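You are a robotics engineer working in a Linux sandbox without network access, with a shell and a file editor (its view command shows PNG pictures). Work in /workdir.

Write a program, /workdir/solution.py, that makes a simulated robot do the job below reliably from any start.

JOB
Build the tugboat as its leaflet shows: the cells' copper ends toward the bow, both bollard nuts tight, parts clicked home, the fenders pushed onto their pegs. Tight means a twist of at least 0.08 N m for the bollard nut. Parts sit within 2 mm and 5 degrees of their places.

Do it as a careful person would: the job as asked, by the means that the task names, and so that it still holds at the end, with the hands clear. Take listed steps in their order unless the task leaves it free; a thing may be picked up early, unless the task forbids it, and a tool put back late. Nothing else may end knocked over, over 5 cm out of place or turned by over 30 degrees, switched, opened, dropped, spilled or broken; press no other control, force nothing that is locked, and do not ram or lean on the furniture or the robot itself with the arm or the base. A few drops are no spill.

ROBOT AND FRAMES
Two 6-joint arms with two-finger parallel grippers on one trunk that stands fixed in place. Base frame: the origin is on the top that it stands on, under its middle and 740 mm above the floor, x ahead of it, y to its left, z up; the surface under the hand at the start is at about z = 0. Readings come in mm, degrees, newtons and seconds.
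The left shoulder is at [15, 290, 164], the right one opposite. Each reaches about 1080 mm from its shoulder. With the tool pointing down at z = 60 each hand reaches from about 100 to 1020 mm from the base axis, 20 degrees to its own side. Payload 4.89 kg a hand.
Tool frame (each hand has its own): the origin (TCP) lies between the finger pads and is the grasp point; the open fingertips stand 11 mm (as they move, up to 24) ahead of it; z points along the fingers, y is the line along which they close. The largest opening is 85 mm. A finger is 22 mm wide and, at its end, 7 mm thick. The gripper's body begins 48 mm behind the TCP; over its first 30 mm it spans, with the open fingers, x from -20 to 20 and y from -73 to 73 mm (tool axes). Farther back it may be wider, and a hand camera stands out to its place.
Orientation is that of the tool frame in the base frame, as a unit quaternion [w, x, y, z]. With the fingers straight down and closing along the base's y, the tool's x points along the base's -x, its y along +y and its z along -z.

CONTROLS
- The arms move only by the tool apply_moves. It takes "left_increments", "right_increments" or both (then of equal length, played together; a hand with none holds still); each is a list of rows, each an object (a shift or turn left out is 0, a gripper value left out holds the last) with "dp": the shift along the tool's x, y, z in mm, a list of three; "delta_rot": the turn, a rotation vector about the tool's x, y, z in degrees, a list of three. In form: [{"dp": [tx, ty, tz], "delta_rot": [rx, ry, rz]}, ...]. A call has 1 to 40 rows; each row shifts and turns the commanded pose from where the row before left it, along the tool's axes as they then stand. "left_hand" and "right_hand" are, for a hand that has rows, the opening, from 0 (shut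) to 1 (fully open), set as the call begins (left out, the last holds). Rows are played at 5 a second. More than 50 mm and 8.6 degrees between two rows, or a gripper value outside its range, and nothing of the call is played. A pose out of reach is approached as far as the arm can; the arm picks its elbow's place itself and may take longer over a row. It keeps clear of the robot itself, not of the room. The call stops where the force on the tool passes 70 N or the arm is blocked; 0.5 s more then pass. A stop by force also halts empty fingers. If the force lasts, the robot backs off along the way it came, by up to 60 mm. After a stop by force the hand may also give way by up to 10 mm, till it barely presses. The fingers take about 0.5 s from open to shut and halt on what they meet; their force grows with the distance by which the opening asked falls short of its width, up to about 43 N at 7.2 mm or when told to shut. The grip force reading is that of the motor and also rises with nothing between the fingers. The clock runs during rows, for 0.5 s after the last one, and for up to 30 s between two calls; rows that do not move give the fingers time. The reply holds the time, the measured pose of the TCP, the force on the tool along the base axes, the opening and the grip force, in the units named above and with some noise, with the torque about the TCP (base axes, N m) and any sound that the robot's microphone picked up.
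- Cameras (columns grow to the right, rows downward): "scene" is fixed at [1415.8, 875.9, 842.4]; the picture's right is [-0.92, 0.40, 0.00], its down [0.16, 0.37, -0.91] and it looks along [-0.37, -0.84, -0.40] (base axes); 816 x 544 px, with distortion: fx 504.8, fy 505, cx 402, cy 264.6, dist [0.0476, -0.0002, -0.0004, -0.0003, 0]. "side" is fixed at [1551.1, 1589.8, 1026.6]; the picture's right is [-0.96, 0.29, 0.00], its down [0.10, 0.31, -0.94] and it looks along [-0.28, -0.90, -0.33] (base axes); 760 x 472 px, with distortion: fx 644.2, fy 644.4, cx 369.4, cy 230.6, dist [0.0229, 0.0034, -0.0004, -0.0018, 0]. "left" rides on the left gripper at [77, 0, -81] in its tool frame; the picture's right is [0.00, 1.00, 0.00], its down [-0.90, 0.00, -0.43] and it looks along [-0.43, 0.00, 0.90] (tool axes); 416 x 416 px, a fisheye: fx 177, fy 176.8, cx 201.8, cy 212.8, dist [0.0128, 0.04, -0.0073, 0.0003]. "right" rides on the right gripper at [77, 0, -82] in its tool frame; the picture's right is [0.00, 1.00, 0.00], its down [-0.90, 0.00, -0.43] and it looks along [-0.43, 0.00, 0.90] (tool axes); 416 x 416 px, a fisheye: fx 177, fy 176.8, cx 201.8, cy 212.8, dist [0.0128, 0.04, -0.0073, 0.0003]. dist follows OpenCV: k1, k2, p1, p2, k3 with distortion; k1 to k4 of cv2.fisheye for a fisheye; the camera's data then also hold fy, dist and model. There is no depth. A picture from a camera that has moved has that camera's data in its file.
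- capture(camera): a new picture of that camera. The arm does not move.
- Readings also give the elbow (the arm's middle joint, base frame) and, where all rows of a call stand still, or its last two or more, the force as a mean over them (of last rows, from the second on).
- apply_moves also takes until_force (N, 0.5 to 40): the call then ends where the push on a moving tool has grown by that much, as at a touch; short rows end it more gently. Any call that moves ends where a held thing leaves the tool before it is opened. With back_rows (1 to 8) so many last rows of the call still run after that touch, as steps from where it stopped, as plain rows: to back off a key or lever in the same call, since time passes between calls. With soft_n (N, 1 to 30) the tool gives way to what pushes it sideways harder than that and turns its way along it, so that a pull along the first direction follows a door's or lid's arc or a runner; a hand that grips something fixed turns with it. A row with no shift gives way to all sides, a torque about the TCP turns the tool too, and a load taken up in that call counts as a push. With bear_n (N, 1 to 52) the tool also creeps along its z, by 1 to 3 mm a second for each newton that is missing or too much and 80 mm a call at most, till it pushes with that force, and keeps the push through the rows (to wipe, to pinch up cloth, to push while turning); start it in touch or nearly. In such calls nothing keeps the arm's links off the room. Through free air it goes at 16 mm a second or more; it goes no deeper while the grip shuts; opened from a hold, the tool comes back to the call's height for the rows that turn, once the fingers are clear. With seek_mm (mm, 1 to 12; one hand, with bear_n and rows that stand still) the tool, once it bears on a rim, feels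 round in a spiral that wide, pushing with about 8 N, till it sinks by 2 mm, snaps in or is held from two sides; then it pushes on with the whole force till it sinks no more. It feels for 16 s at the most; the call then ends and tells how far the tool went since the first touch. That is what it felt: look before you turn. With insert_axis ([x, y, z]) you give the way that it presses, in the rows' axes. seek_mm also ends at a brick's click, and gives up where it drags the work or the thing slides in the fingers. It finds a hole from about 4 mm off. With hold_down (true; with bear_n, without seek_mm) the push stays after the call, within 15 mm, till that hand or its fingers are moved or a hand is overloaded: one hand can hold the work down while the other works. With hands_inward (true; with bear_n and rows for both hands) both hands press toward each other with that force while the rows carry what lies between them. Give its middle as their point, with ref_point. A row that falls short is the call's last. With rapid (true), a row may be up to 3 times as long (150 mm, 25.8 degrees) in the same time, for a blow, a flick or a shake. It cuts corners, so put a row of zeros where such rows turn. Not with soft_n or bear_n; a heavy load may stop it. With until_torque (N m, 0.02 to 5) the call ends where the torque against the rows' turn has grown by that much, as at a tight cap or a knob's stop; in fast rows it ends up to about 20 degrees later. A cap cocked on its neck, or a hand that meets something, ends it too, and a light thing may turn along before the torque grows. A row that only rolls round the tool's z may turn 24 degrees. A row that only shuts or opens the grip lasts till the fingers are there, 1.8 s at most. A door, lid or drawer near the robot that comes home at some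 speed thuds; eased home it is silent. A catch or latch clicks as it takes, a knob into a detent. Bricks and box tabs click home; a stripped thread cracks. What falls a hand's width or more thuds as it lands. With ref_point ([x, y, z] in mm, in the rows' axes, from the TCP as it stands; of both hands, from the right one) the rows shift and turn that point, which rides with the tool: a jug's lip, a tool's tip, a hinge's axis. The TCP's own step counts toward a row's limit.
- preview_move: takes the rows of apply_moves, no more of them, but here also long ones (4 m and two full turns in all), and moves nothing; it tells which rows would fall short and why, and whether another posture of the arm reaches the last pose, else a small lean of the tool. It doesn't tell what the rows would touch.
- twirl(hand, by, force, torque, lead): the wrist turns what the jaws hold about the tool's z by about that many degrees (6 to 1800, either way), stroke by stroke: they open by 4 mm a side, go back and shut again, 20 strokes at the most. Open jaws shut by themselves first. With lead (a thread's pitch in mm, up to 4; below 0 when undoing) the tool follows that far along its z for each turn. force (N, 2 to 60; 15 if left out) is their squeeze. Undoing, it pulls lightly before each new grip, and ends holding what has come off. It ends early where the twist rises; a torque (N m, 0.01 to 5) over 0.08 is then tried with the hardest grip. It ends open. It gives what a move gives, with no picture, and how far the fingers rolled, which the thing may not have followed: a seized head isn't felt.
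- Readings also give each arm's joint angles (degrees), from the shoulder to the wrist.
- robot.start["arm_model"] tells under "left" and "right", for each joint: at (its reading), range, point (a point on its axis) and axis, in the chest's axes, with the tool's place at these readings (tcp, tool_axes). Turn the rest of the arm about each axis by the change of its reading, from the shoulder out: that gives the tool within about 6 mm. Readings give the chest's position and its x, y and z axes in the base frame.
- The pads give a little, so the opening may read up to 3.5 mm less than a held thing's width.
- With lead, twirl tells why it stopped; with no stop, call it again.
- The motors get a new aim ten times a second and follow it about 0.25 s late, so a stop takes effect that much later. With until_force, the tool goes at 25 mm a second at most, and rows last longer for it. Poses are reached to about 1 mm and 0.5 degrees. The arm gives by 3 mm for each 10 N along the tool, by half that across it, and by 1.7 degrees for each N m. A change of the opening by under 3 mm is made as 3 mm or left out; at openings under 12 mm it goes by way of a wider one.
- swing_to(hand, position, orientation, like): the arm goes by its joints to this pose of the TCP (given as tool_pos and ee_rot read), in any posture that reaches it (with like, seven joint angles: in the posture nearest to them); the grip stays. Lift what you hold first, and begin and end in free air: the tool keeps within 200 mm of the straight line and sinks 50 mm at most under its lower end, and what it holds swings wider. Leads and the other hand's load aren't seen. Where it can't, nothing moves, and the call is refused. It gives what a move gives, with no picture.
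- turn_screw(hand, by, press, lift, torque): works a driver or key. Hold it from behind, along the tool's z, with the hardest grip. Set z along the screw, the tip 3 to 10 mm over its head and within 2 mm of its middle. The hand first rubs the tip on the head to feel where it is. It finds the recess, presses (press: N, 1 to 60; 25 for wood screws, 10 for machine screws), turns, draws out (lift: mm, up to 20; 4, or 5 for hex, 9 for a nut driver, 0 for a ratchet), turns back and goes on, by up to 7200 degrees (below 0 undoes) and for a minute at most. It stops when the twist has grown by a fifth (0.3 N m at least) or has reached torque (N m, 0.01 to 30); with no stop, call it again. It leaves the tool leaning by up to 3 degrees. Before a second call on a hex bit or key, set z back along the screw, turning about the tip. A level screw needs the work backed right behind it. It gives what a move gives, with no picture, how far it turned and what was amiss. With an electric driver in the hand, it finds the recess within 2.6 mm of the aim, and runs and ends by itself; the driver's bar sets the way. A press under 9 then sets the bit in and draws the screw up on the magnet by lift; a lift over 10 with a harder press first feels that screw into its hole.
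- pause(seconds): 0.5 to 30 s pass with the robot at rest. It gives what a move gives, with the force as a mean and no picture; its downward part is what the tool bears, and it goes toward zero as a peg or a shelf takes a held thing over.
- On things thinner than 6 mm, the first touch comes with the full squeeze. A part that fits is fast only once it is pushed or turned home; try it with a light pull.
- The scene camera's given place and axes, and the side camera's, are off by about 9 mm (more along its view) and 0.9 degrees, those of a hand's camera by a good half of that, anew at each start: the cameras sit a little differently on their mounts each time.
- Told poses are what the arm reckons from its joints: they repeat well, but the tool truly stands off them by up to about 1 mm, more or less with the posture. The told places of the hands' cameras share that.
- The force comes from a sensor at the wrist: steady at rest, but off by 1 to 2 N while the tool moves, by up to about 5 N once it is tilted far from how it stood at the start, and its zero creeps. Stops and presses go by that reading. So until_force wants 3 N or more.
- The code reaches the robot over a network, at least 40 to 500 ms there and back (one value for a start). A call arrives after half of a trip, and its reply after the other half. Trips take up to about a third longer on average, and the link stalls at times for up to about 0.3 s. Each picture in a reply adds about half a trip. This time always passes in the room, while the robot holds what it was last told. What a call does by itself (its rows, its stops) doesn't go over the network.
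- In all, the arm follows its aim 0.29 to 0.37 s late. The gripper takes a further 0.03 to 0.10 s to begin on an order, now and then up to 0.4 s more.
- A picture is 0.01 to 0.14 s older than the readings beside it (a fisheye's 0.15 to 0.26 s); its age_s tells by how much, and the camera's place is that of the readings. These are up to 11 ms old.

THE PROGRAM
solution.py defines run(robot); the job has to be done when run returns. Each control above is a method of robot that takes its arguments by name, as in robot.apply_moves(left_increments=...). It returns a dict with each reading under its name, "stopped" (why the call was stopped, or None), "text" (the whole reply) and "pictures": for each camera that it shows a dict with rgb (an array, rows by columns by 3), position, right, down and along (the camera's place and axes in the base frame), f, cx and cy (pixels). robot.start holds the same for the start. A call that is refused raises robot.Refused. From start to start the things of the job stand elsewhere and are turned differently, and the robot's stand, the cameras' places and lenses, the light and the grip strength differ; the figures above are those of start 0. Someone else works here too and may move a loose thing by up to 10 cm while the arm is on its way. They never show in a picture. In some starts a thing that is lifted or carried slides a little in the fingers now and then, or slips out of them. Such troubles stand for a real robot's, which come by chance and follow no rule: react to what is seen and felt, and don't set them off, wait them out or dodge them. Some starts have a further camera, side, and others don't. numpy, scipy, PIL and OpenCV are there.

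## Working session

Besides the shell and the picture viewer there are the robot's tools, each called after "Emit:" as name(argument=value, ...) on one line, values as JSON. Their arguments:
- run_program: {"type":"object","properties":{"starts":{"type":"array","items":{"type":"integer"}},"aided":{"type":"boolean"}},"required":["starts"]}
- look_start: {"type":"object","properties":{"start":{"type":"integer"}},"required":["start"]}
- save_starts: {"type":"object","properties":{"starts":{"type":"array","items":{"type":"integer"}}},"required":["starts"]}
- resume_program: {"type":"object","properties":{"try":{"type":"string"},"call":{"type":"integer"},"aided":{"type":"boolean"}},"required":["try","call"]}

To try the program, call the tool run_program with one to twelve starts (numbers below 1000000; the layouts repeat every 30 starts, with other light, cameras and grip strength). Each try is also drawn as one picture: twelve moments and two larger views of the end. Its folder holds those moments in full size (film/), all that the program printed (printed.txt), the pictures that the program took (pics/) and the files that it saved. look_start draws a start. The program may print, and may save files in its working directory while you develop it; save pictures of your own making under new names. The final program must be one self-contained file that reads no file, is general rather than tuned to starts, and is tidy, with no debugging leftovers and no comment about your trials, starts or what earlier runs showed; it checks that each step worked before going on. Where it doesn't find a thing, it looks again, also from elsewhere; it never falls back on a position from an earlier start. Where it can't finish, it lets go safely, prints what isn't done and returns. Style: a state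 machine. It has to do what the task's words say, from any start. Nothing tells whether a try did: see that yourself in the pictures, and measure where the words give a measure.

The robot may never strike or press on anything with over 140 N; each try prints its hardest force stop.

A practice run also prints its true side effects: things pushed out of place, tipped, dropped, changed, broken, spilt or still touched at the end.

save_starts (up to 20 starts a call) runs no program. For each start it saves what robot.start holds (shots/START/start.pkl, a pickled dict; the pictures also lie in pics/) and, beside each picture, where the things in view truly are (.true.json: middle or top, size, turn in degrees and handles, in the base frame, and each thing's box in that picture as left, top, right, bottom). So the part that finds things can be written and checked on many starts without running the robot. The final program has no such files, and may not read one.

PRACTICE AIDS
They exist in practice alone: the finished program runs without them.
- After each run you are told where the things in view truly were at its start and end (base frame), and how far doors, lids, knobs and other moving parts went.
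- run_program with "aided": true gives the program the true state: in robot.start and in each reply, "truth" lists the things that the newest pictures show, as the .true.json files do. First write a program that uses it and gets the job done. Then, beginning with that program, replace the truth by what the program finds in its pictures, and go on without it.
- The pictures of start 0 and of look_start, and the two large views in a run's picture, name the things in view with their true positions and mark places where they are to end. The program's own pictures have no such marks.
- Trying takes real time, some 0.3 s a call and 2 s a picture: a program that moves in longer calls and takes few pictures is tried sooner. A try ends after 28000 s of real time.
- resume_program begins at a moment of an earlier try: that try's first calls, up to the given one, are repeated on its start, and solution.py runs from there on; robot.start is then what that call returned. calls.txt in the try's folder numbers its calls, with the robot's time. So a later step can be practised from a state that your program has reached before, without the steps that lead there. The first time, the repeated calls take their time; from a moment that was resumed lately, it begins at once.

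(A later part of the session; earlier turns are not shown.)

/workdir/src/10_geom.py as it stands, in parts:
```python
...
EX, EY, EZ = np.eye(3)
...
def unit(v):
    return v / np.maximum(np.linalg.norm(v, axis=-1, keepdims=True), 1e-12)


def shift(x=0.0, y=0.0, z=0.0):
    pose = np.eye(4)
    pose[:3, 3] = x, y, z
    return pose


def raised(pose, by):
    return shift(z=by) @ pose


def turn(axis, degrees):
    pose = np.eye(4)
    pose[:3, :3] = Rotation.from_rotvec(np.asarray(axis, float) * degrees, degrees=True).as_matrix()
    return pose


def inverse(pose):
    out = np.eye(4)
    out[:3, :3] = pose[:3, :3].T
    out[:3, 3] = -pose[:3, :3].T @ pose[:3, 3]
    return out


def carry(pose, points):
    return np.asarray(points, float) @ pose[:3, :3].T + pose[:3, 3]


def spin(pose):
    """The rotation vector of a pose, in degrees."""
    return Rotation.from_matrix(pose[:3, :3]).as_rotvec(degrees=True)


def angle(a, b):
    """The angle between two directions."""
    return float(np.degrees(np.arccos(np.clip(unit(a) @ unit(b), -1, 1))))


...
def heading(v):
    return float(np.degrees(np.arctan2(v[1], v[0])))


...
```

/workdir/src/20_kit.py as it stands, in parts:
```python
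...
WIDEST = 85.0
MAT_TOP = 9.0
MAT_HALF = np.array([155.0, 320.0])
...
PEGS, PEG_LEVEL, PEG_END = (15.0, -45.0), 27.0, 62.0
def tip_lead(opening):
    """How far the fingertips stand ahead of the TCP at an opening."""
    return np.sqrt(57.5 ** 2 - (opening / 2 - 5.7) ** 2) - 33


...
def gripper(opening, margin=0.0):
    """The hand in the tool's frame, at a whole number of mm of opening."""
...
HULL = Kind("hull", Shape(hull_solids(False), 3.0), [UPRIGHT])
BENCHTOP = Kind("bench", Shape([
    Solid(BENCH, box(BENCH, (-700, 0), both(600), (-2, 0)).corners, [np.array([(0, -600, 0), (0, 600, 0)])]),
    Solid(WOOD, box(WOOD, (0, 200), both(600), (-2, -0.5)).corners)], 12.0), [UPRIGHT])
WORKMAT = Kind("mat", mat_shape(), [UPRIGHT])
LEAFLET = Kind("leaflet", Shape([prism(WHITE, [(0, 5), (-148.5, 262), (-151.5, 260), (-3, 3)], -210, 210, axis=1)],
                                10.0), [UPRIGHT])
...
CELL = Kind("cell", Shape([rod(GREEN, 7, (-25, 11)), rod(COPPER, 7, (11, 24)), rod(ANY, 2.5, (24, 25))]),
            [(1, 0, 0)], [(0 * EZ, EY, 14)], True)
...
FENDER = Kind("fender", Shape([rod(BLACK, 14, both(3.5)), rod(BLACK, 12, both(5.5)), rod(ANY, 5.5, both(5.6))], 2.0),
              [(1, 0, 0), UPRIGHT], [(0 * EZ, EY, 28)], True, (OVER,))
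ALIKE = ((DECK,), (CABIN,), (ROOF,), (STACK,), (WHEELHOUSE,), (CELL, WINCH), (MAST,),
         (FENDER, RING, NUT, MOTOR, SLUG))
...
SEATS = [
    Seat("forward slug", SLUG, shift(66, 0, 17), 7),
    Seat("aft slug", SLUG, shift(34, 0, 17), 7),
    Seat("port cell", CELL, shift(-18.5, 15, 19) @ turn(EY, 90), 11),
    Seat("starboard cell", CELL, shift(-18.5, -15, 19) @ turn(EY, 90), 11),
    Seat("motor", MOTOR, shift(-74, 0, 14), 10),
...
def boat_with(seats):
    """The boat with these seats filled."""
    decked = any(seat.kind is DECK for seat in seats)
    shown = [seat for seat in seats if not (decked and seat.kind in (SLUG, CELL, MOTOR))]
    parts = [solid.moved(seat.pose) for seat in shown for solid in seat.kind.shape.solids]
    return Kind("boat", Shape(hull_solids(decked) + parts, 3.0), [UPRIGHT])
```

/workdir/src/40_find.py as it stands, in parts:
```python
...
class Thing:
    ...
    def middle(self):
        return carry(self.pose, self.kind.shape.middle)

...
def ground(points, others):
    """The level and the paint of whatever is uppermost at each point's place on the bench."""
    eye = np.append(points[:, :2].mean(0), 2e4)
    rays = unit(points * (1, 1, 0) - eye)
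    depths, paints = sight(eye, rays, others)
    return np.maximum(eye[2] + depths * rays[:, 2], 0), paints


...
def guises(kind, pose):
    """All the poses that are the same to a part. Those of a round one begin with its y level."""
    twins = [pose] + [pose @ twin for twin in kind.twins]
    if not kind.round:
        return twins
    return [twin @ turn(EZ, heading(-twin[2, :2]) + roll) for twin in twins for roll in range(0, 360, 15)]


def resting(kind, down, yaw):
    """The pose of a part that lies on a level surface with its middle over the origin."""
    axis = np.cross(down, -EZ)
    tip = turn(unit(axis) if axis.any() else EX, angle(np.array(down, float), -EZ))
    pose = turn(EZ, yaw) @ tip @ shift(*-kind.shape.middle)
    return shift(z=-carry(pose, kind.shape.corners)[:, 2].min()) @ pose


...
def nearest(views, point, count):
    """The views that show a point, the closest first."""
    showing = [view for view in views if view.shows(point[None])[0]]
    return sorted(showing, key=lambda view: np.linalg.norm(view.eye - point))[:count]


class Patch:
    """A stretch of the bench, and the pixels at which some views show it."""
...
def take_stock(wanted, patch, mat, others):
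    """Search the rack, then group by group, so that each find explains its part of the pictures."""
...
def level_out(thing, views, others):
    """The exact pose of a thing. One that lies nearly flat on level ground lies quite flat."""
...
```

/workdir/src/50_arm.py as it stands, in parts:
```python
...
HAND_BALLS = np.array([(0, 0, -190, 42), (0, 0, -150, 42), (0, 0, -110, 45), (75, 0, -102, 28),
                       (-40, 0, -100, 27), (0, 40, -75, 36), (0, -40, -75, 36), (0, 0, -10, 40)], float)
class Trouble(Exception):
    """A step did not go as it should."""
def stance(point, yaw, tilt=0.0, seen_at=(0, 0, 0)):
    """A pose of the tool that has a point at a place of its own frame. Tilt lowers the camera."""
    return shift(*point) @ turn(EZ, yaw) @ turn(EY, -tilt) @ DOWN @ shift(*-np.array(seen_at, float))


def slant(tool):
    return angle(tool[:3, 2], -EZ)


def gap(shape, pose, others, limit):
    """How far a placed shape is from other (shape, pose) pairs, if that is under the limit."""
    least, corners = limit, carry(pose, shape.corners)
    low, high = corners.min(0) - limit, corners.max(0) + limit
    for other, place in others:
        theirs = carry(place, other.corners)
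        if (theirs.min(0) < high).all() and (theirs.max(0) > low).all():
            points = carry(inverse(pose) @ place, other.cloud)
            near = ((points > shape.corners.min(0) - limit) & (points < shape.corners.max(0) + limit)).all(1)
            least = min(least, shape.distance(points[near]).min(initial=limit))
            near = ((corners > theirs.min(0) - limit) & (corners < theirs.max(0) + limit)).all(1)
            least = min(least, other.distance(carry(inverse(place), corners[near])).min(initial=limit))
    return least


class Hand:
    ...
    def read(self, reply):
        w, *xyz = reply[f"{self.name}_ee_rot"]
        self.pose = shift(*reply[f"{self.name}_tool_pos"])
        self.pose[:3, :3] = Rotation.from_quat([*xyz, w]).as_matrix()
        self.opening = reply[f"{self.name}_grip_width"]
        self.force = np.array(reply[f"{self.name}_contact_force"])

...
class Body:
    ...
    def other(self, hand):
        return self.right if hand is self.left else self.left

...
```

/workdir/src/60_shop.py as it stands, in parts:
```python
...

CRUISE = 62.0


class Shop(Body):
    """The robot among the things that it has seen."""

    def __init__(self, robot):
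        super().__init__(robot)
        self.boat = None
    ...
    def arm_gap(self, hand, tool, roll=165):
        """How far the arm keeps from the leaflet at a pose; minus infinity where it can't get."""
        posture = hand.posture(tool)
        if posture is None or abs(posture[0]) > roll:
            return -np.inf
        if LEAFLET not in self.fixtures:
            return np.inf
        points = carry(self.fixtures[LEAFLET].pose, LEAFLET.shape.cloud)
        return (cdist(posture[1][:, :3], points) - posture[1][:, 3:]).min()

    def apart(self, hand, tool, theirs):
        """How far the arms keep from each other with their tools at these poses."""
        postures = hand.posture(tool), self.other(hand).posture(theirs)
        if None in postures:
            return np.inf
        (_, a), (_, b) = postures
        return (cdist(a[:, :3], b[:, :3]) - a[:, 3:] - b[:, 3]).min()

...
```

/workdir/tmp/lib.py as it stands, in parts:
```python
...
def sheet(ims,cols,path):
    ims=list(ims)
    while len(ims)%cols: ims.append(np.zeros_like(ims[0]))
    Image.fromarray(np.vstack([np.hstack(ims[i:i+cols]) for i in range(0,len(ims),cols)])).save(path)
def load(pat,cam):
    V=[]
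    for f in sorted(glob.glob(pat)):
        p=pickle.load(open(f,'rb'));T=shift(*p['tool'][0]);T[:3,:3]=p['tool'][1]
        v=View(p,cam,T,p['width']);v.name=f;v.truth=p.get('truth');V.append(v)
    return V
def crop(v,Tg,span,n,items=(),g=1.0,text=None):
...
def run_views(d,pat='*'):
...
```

```bash
cd /workdir && cat > src/70_plan.py <<'E'

# ---------------------------------------------------------------------------------------------
# Choosing how to hold a part
# ---------------------------------------------------------------------------------------------

STEEPEST = 56.0
DETOUR = 14.0
OPEN_TO_PICK, OPEN_TO_LEAVE = 12, 6


@dataclass(eq=False)
class Grasp:
    """The tool's pose in a part's frame, the width between the fingers, and how insecure it is."""
    tool: np.ndarray
    width: int
    cost: float = 0.0


@functools.lru_cache(maxsize=None)
def grasps(kind):
    found = []
    for (point, axis, width), sign in itertools.product(kind.grips, (1, -1)):
        frame, across = shift(*point), np.roll(axis, 1)
        frame[:3, :3] = np.column_stack([np.cross(sign * axis, across), sign * axis, across])
        for degrees in np.arange(0, 360, 7.5):
            turned = frame @ turn(EY, degrees)
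            found += [Grasp(turned @ shift(aside, 0, depth - tip_lead(width)), width, 10 / depth + 0.04 * aside ** 2)
                      for depth, aside in itertools.product((3, 4.5, 7, 11), (0, 4, -4, 7, -7))]
    return found


def leaning(poses, tools, most=STEEPEST):
    """The cost of the tool's lean, for each pose of a part and each way to hold it."""
    degrees = np.degrees(np.arccos(np.clip(-np.array(poses)[:, 2, :3] @ np.array(tools)[:, :3, 2].T, -1, 1)))
    return np.where(degrees <= most, 0.05 * degrees + 0.0015 * degrees ** 2, np.inf)


def detours(seat):
    """Each way to lay a part down, with the cost of the turns that it then still needs."""
    ups = [guise[2, :3] for guise in guises(seat.kind, seat.pose)]
    rests = [resting(seat.kind, down, 0) for down in seat.kind.downs]
    return [(DETOUR * (1 + round(min(angle(rest[2, :3], up) for up in ups) / 90)), guises(seat.kind, rest))
            for rest in rests]


def squeeze(tool, width, opening, way, others):
    """The cost of the room that the hand lacks at a pose and on its way there."""
    room = min(3.0, carry(tool, gripper(width).corners)[:, 2].min())
    for wide, back in ((width, 0), (opening, 0), (opening, 12), (opening, 35)):
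        if room > -0.5:
            room = min(room, gap(gripper(wide), shift(*-back * way) @ tool, others, 3))
    return 1.5 * (3 - room) ** 2 if room > -0.5 else np.inf


class Planner(Shop):
    """Weighs hands, grasps and places against each other."""

    def __init__(self, robot):
        super().__init__(robot)
        self.shunned = []

    def strain(self, hand, tool):
        """The cost of a pose to an arm. Poses like one that led to trouble cost more."""
        room = self.arm_gap(hand, tool)
        if room < -25:
            return np.inf
        failures = sum(who is hand and np.linalg.norm((tool - old)[:3, 3]) < 30
                       and np.linalg.norm(spin(inverse(old) @ tool)) < 25 for who, old in self.shunned)
        return 0.6 * max(0.0, 6 - room) + 0.004 * max(0.0, -hand.side * tool[1, 3]) + 5 * failures

    def easiest(self, hand, grasp, poses, limit, hindrance, most=STEEPEST):
        """Of some poses of a part, the one at which a hand holds it most easily, with the cost."""
        leans, best = leaning(poses, [grasp.tool], most)[:, 0], (np.inf, None)
        tools = [pose @ grasp.tool for pose in poses]
        costs = [lean + self.strain(hand, tool) if lean < limit else np.inf for lean, tool in zip(leans, tools)]
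        for index in np.argsort(costs, kind="stable"):
            if costs[index] >= min(limit, best[0]) - 0.05:
                break
            cost = costs[index] + hindrance(poses[index], tools[index])
            if cost < min(limit, best[0]):
                best = cost, poses[index]
        return best

    def picking(self, hand, grasp, part, limit):
        others, opening = self.others(part), min(grasp.width + OPEN_TO_PICK, WIDEST)

        def hindrance(pose, tool):
            if gap(gripper(opening), tool, [part.placed], 2) < 1.5:
                return np.inf
            return squeeze(tool, grasp.width, opening, way_in(tool), others) + 12 * abs(tool[2, 1])

        return self.easiest(hand, grasp, guises(part.kind, part.pose), limit, hindrance)

    def seating(self, hand, grasp, seat, others, limit):
        way = self.boat.pose[:3, :3] @ seat.way

        def hindrance(pose, tool):
            cost = squeeze(tool, grasp.width, grasp.width + OPEN_TO_LEAVE, way, others)
            return cost + self.backing(hand, tool, seat)[0] if seat.kind is FENDER and cost < limit else cost

        return self.easiest(hand, grasp, guises(seat.kind, self.boat.pose @ seat.pose), limit, hindrance, seat.lean)

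    def backing(self, hand, tool, seat):
        """The pose in which the other hand's shut fingers back the peg opposite a fender's."""
        helper, best = self.other(hand), (np.inf, None)
        place = self.boat.pose @ shift(*seat.pose[:3, 3] * (1, 0, 1) + (PEG_END + 1) * seat.way - EZ)
        for tilt, lean in itertools.product((10, 20, 30), (0, 15, 30, 45)):
            pose = place @ turn(EY, helper.side * lean) @ stance(
                (0, 0, 0), heading(-seat.way), tilt, (-11, 0, tip_lead(0)))
            room = min(self.apart(hand, tool, pose), self.apart(hand, raised(tool, 30), pose))
            cost = self.strain(helper, pose) + 0.5 * max(0.0, 25 - room) + 0.02 * (tilt + lean)
            if room > 8 and cost < best[0] and gap(gripper(0), pose, [self.boat.placed], 1) > 0:
                best = cost, pose
        return best

    def free_spots(self, hand, near, others):
        """The roomiest places on the mat that a hand gets to easily."""
        ticks = [np.arange(-half - 6, half + 9, 6) for half in MAT_HALF]
        points = carry(self.fixtures[WORKMAT].pose, list(itertools.product(*ticks, [0.0])))
        free = np.abs(ground(points, others)[0] - MAT_TOP) < 0.7
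        room = 6 * cv2.distanceTransform(free.reshape(len(ticks[0]), -1).astype(np.uint8), cv2.DIST_L2, 5).ravel()
        merit, spots = np.minimum(room, 60) - 0.04 * np.linalg.norm(points - near, axis=1), []
        merit[room < 20] = -np.inf
        while len(spots) < 4 and merit.max() > -np.inf:
            spot = points[merit.argmax()]
            merit[np.linalg.norm(points - spot, axis=1) < 45] = -np.inf
            if self.strain(hand, stance(spot + 30 * EZ, 0)) < 1:
                spots.append(spot)
        return spots

    def laying(self, hand, grasp, seat, spots, others, limit):
        """The best place and way to lay a part down, so as to take it anew."""
        def hindrance(pose, tool):
            if gap(seat.kind.shape, raised(pose, 6), others, 5) < 4.5 or abs(tool[2, 1]) > 0.2:
                return np.inf
            return squeeze(tool, grasp.width, grasp.width + OPEN_TO_LEAVE, -EZ, others)

        best = np.inf, None
        for cost, rests in sorted(detours(seat), key=lambda detour: detour[0]):
            rest = rests[leaning(rests, [grasp.tool]).argmin()]
            for rank, spot in enumerate(spots):
                extra = cost + 0.3 * rank
                if extra + leaning([rest], [grasp.tool]).min() < min(limit, best[0]):
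                    poses = [shift(*spot) @ turn(EZ, yaw) @ rest for yaw in range(0, 360, 30)]
                    own, pose = self.easiest(hand, grasp, poses, min(limit, best[0]) - extra, hindrance)
                    best = best if pose is None else (extra + own, pose)
        return best

    def choose_grasp(self, part, seat):
        """The hand, the grasp and the part's matching pose that get it to its seat most easily."""
        options, others = grasps(part.kind), self.others(part)
        tools = [grasp.tool for grasp in options]
        picks = leaning(guises(part.kind, part.pose), tools).min(0) + [grasp.cost for grasp in options]
        direct = leaning(guises(seat.kind, seat.pose), tools, seat.lean).min(0)
        later = np.min([cost + leaning(rests, tools).min(0) for cost, rests in detours(seat)], axis=0)
        spots = {hand: self.free_spots(hand, part.middle, others) for hand in self.hands}
        hands = sorted(self.hands, key=lambda hand: -hand.side * part.middle[1])
        bounds, best, plan = np.concatenate([picks + direct, picks + later]), 90.0, None
        for index in np.argsort(bounds):
            if bounds[index] > best - 0.3:
                break
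            grasp, onward = options[index % len(options)], bounds[index] - picks[index % len(options)]
            for hand in hands:
                cost, pose = self.picking(hand, grasp, part, best - grasp.cost - onward)
                left = best - grasp.cost - cost
                if pose is not None:
                    cost += grasp.cost + (self.seating(hand, grasp, seat, others, left) if index < len(options) else
                                          self.laying(hand, grasp, seat, spots[hand], others, left))[0]
                if cost < best:
                    best, plan = cost, (hand, grasp, pose)
        if plan is None:
            raise Trouble(f"no way to take the {part.kind.name}")
        return plan
E
python - <<'E'
def sub(f,a,b):
    s=open(f).read(); assert s.count(a)==1,(f,a,s.count(a)); open(f,'w').write(s.replace(a,b))
sub('src/50_arm.py','''def gap(shape''','''def way_in(tool):
    """The steepest way down that keeps to the plane of the pads."""
    return unit(tool[2, 1] * tool[:3, 1] - EZ)


def gap(shape''')
sub('src/60_shop.py','''        """How far the arm keeps from the leaflet at a pose; minus infinity where it can't get."""
        posture = hand.posture(tool)
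        if posture is None or abs(posture[0]) > roll:
            return -np.inf
        if LEAFLET not in self.fixtures:
            return np.inf
        points = carry(self.fixtures[LEAFLET].pose, LEAFLET.shape.cloud)
        return (cdist(posture[1][:, :3], points) - posture[1][:, 3:]).min()
''','''        """How far the arm keeps from the leaflet at a pose; minus infinity where it can't get."""
        posture = hand.posture(tool)
        if posture is None or abs(posture[0]) > roll:
            return -np.inf
        if LEAFLET not in self.fixtures:
            return np.inf
        centres, radii = posture[1][:, :3], posture[1][:, 3]
        arm = slice(-len(HAND_BALLS))
        by_boat = np.linalg.norm((centres - self.boat.pose[:3, 3])[:, :2], axis=1) < 120
        if (centres[:, 2] - radii < np.where(by_boat, self.boat.kind.shape.corners[:, 2].max() + 25, 60))[arm].any():
            return -np.inf
        return (from_board(carry(inverse(self.fixtures[LEAFLET].pose), centres)) - radii).min()
''')
sub('src/60_shop.py','''CRUISE = 62.0
''','''CRUISE = 62.0


def from_board(points):
    """How far points of the leaflet's frame are from its board."""
    local = carry(turn(EY, 30), points - (-75.8, 0, 132.5))
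    return np.linalg.norm(np.maximum(np.abs(local) - (2, 210, 148.5), 0), axis=1)
''')
E
cat > tmp/plan.py <<'E'
exec(open('tmp/lib.py').read())
PARTS=[k for g in ALIKE for k in g];KN={k.name:k for k in PARTS+[WORKMAT,BENCHTOP,LEAFLET]}
class R: start=pickle.load(open('shots/0/start.pkl','rb'))
def scene(d):
    f=f'tmp/scene_{d}.pkl'
    if not os.path.exists(f):
        V=run_views(d,'*survey')[:18];st=V[-1].state
        others=[(HULL.shape,st['boat'])]+[(KN[k].shape,p) for k,p in st['fix'].items()]
        patch=Patch(V,st['fix']['mat'][:2,3]+[10,0],(200,480),others)
        T=take_stock(Counter(s.kind for s in SEATS),patch,st['fix']['mat'],others)
        st['loose']=[(t.kind.name,level_out(t,nearest(V,t.middle,4),others)) for t in T]
        pickle.dump(st,open(f,'wb'))
    st=pickle.load(open(f,'rb'));p=Planner(R)
    p.boat=Thing(HULL,st['boat']);p.fixtures={KN[k]:Thing(KN[k],x) for k,x in st['fix'].items()};p.loose=[Thing(KN[k],x) for k,x in st['loose']]
    return p
def desc(p,h,t): return f"t{slant(t):.0f} g{min(99,p.arm_gap(h,t)):.0f}"
def work(d):
    p=scene(d);out=[d+f' hull {p.boat.pose[:2,3].round()} leaf {p.fixtures[LEAFLET].pose[:2,3].round()}']
    for i,seat in enumerate(SEATS):
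        p.boat.kind=boat_with(SEATS[:i]);part=[t for t in p.loose if t.kind is seat.kind][0];s=seat.name[-9:];t0=time.time()
        for n in range(4):
            try: h,g,pose=p.choose_grasp(part,seat)
            except Trouble as e: s+=' FAIL';break
            o=p.others(part);tl=inverse(g.tool)
            s+=f" | {h.name[0]} w{g.width} c{g.cost:.1f} pick {p.picking(h,g,part,99)[0]:.1f} {desc(p,h,pose@g.tool)}"
            a,pa=p.seating(h,g,seat,o,99);b,pb=p.laying(h,g,seat,p.free_spots(h,part.middle,o),o,a)
            if a<=b: s+=f" seat {a:.1f} {desc(p,h,pa@g.tool)}";break
            s+=f" lay {b:.1f} {desc(p,h,pb@g.tool)}";part.pose=pb
        p.loose.remove(part);out.append(s+f' [{time.time()-t0:.0f}s]')
    return '\n'.join(out)
if __name__=='__main__':
    from multiprocessing import Pool
    cv2.setNumThreads(1)
    with Pool(2) as p: print('\n'.join(p.map(work,sys.argv[1:],1)))
E
export OMP_NUM_THREADS=1 OPENBLAS_NUM_THREADS=1; python - <<'E'
exec(open('tmp/lib.py').read())
print(from_board(LEAFLET.shape.corners))
E
timeout 550 python tmp/plan.py 010_start{6,15}
```

```text
[0.   0.   0.   0.05 0.   0.   0.   0.05]
010_start6 hull [ 458. -109.] leaf [ 334. -101.]
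ward slug | r w20 c1.4 pick 0.0 t0 g66 seat 0.0 t0 g99 [2s]
aft slug | r w20 c1.4 pick 0.0 t0 g43 seat 0.0 t0 g97 [2s]
port cell FAIL [4s]
oard cell | r w14 c2.2 pick 0.3 t0 g32 seat 0.7 t0 g99 [1s]
motor | r w20 c2.1 pick 0.3 t4 g9 lay 15.9 t23 g17 | r w20 c3.3 pick 0.0 t0 g33 seat 1.8 t0 g90 [3s]
deck | r w48 c1.4 pick 0.1 t0 g55 seat 0.0 t0 g99 [0s]
bow nut | l w19 c3.3 pick 0.2 t4 g99 lay 42.4 t0 g99 | l w19 c3.3 pick 0.4 t0 g99 lay 42.4 t0 g99 | l w19 c3.3 pick 0.4 t0 g99 lay 42.4 t0 g99 | l w19 c3.3 pick 0.4 t0 g99 lay 42.4 t0 g99 [89s]
stern nut | l w19 c3.3 pick 0.4 t0 g99 lay 42.4 t0 g67 | l w19 c3.3 pick 0.4 t0 g67 lay 42.4 t0 g67 | l w19 c3.3 pick 0.4 t0 g67 lay 42.4 t0 g67 | l w19 c3.3 pick 0.4 t0 g67 lay 42.4 t0 g67 [69s]
winch | l w30 c3.3 pick 5.1 t18 g87 lay 28.2 t4 g99 | l w30 c2.2 pick 0.2 t3 g99 lay 28.2 t3 g99 | l w30 c2.2 pick 0.2 t3 g99 lay 28.2 t3 g99 | l w30 c2.2 pick 0.2 t3 g99 lay 28.2 t3 g99 [22s]
cabin | l w56 c0.9 pick 1.1 t9 g22 seat 0.4 t0 g99 [0s]
mokestack | l w26 c2.1 pick 5.3 t45 g99 lay 19.3 t45 g99 | r w26 c0.9 pick 0.2 t0 g92 seat 0.0 t0 g99 [2s]
heelhouse | l w42 c0.9 pick 0.1 t0 g99 seat 0.3 t0 g99 [0s]
tack ring | l w26 c2.2 pick 0.9 t2 g99 seat 0.5 t0 g99 [6s]
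roof | l w46 c2.2 pick 0.4 t0 g99 seat 0.7 t0 g99 [1s]
mast | l w14 c4.0 pick 9.5 t7 g99 lay 29.5 t8 g99 | l w14 c5.3 pick 4.8 t37 g99 seat 7.0 t52 g99 [13s]
rd fender | r w28 c5.3 pick 2.7 t6 g10 seat 2.8 t7 g81 [18s]
rd fender | r w28 c5.3 pick 0.0 t1 g46 seat 8.6 t0 g85 [15s]
rt fender | r w28 c5.3 pick 2.5 t8 g46 seat 2.0 t17 g26 [13s]
rt fender | r w28 c5.3 pick 0.3 t1 g66 seat 4.2 t0 g43 [13s]
010_start15 hull [408. -59.] leaf [ 267. -107.]
ward slug | l w20 c2.9 pick 3.2 t8 g4 seat 0.5 t8 g99 [7s]
aft slug | l w20 c1.4 pick 3.3 t23 g7 lay 16.8 t23 g84 | l w20 c1.4 pick 0.9 t0 g60 seat 0.1 t0 g99 [13s]
port cell FAIL [15s]
oard cell | l w14 c4.2 pick 1.8 t0 g13 lay 15.2 t0 g54 | l w14 c2.2 pick 1.2 t0 g50 seat 1.0 t0 g99 [7s]
motor | l w36 c5.3 pick 3.0 t17 g8 lay 16.0 t15 g23 | l w20 c3.3 pick 0.9 t0 g56 seat 2.3 t0 g99 [8s]
deck | r w48 c1.4 pick 0.0 t0 g7 seat 0.0 t0 g56 [0s]
bow nut | l w19 c3.3 pick 0.4 t0 g99 lay 42.4 t0 g99 | l w19 c3.3 pick 0.4 t0 g99 lay 42.4 t0 g99 | l w19 c3.3 pick 0.4 t0 g99 lay 42.4 t0 g99 | l w19 c3.3 pick 0.4 t0 g99 lay 42.4 t0 g99 [60s]
stern nut | l w19 c3.3 pick 0.4 t0 g99 lay 42.7 t0 g99 | l w19 c3.3 pick 0.4 t0 g99 lay 42.4 t0 g99 | l w19 c3.3 pick 0.4 t0 g99 lay 42.4 t0 g99 | l w19 c3.3 pick 0.4 t0 g99 lay 42.4 t0 g99 [73s]
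winch | l w20 c1.4 pick 5.3 t45 g99 lay 34.1 t45 g79 | r w20 c0.9 pick 0.2 t0 g22 lay 28.0 t0 g6 | r w20 c0.9 pick 0.0 t0 g6 lay 28.0 t0 g6 | r w20 c0.9 pick 0.0 t0 g6 lay 28.0 t0 g6 [14s]
cabin | l w56 c0.9 pick 0.0 t0 g79 seat 0.2 t0 g99 [0s]
mokestack | l w26 c2.1 pick 5.3 t38 g69 lay 21.5 t52 g80 | l w26 c0.9 pick 0.9 t0 g51 seat 0.3 t0 g99 [2s]
heelhouse | l w42 c0.9 pick 0.0 t0 g99 seat 0.1 t0 g99 [0s]
tack ring | l w26 c2.2 pick 0.3 t2 g99 seat 0.3 t0 g99 [2s]
roof | l w46 c2.2 pick 0.4 t0 g99 seat 0.5 t0 g99 [1s]
mast | l w14 c5.3 pick 6.5 t45 g99 seat 5.3 t45 g99 [1s]
rd fender | r w28 c5.3 pick 8.5 t8 g33 seat 0.8 t8 g28 [18s]
rd fender | r w28 c5.3 pick 0.5 t1 g10 seat 4.3 t0 g31 [12s]
rt fender | r w28 c5.3 pick 5.0 t6 g9 seat 1.8 t17 g51 [15s]
rt fender | l w28 c5.3 pick 5.9 t7 g37 seat 1.1 t7 g35 [12s]
```

```bash
cd /workdir && python - <<'E'
def sub(f,a,b):
    s=open(f).read(); assert s.count(a)==1,(f,a,s.count(a)); open(f,'w').write(s.replace(a,b))
sub('src/70_plan.py','DETOUR = 14.0','DETOUR, TURN_OVER = 14.0, 40.0')
sub('src/70_plan.py','''[(DETOUR * (1 + round(min(angle(rest[2, :3], up) for up in ups) / 90)), guises(seat.kind, rest))''','''[(DETOUR + TURN_OVER * round(min(angle(rest[2, :3], up) for up in ups) / 90), guises(seat.kind, rest))''')
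sub('src/70_plan.py','picks + later]), 90.0, None','picks + later]), 150.0, None')
E
cat > tmp/d1.py <<'E'
__name__='x';exec(open('tmp/plan.py').read())
ims=[]
for d in('010_start6','010_start15'):
    p=scene(d);V=run_views(d,'*survey')[:18]
    for c in [t for t in p.loose if t.kind is CELL]:
        print(d,c.middle,c.pose[:3,2],carry(inverse(p.fixtures[WORKMAT].pose),c.middle))
        ims.append(crop(nearest(V,c.middle,1)[0],c.middle,130,260,[c.placed]))
sheet(ims,4,'tmp/a.png')
E
export OMP_NUM_THREADS=1 OPENBLAS_NUM_THREADS=1; python tmp/d1.py
```

```text
010_start6 [ 592.54 -438.85    7.07] [ 1.   -0.01 -0.  ] [  72.91 -328.18   -1.93]
010_start6 [ 599.51 -317.89   16.08] [-0.73 -0.68  0.  ] [  79.68 -207.22    7.08]
010_start15 [ 458.68 -321.26   16.08] [-0.15 -0.99  0.  ] [ -10.3  -260.27    7.08]
010_start15 [ 557.84 -288.2    16.08] [-0.1  -0.99  0.  ] [  88.78 -226.98    7.08]
```

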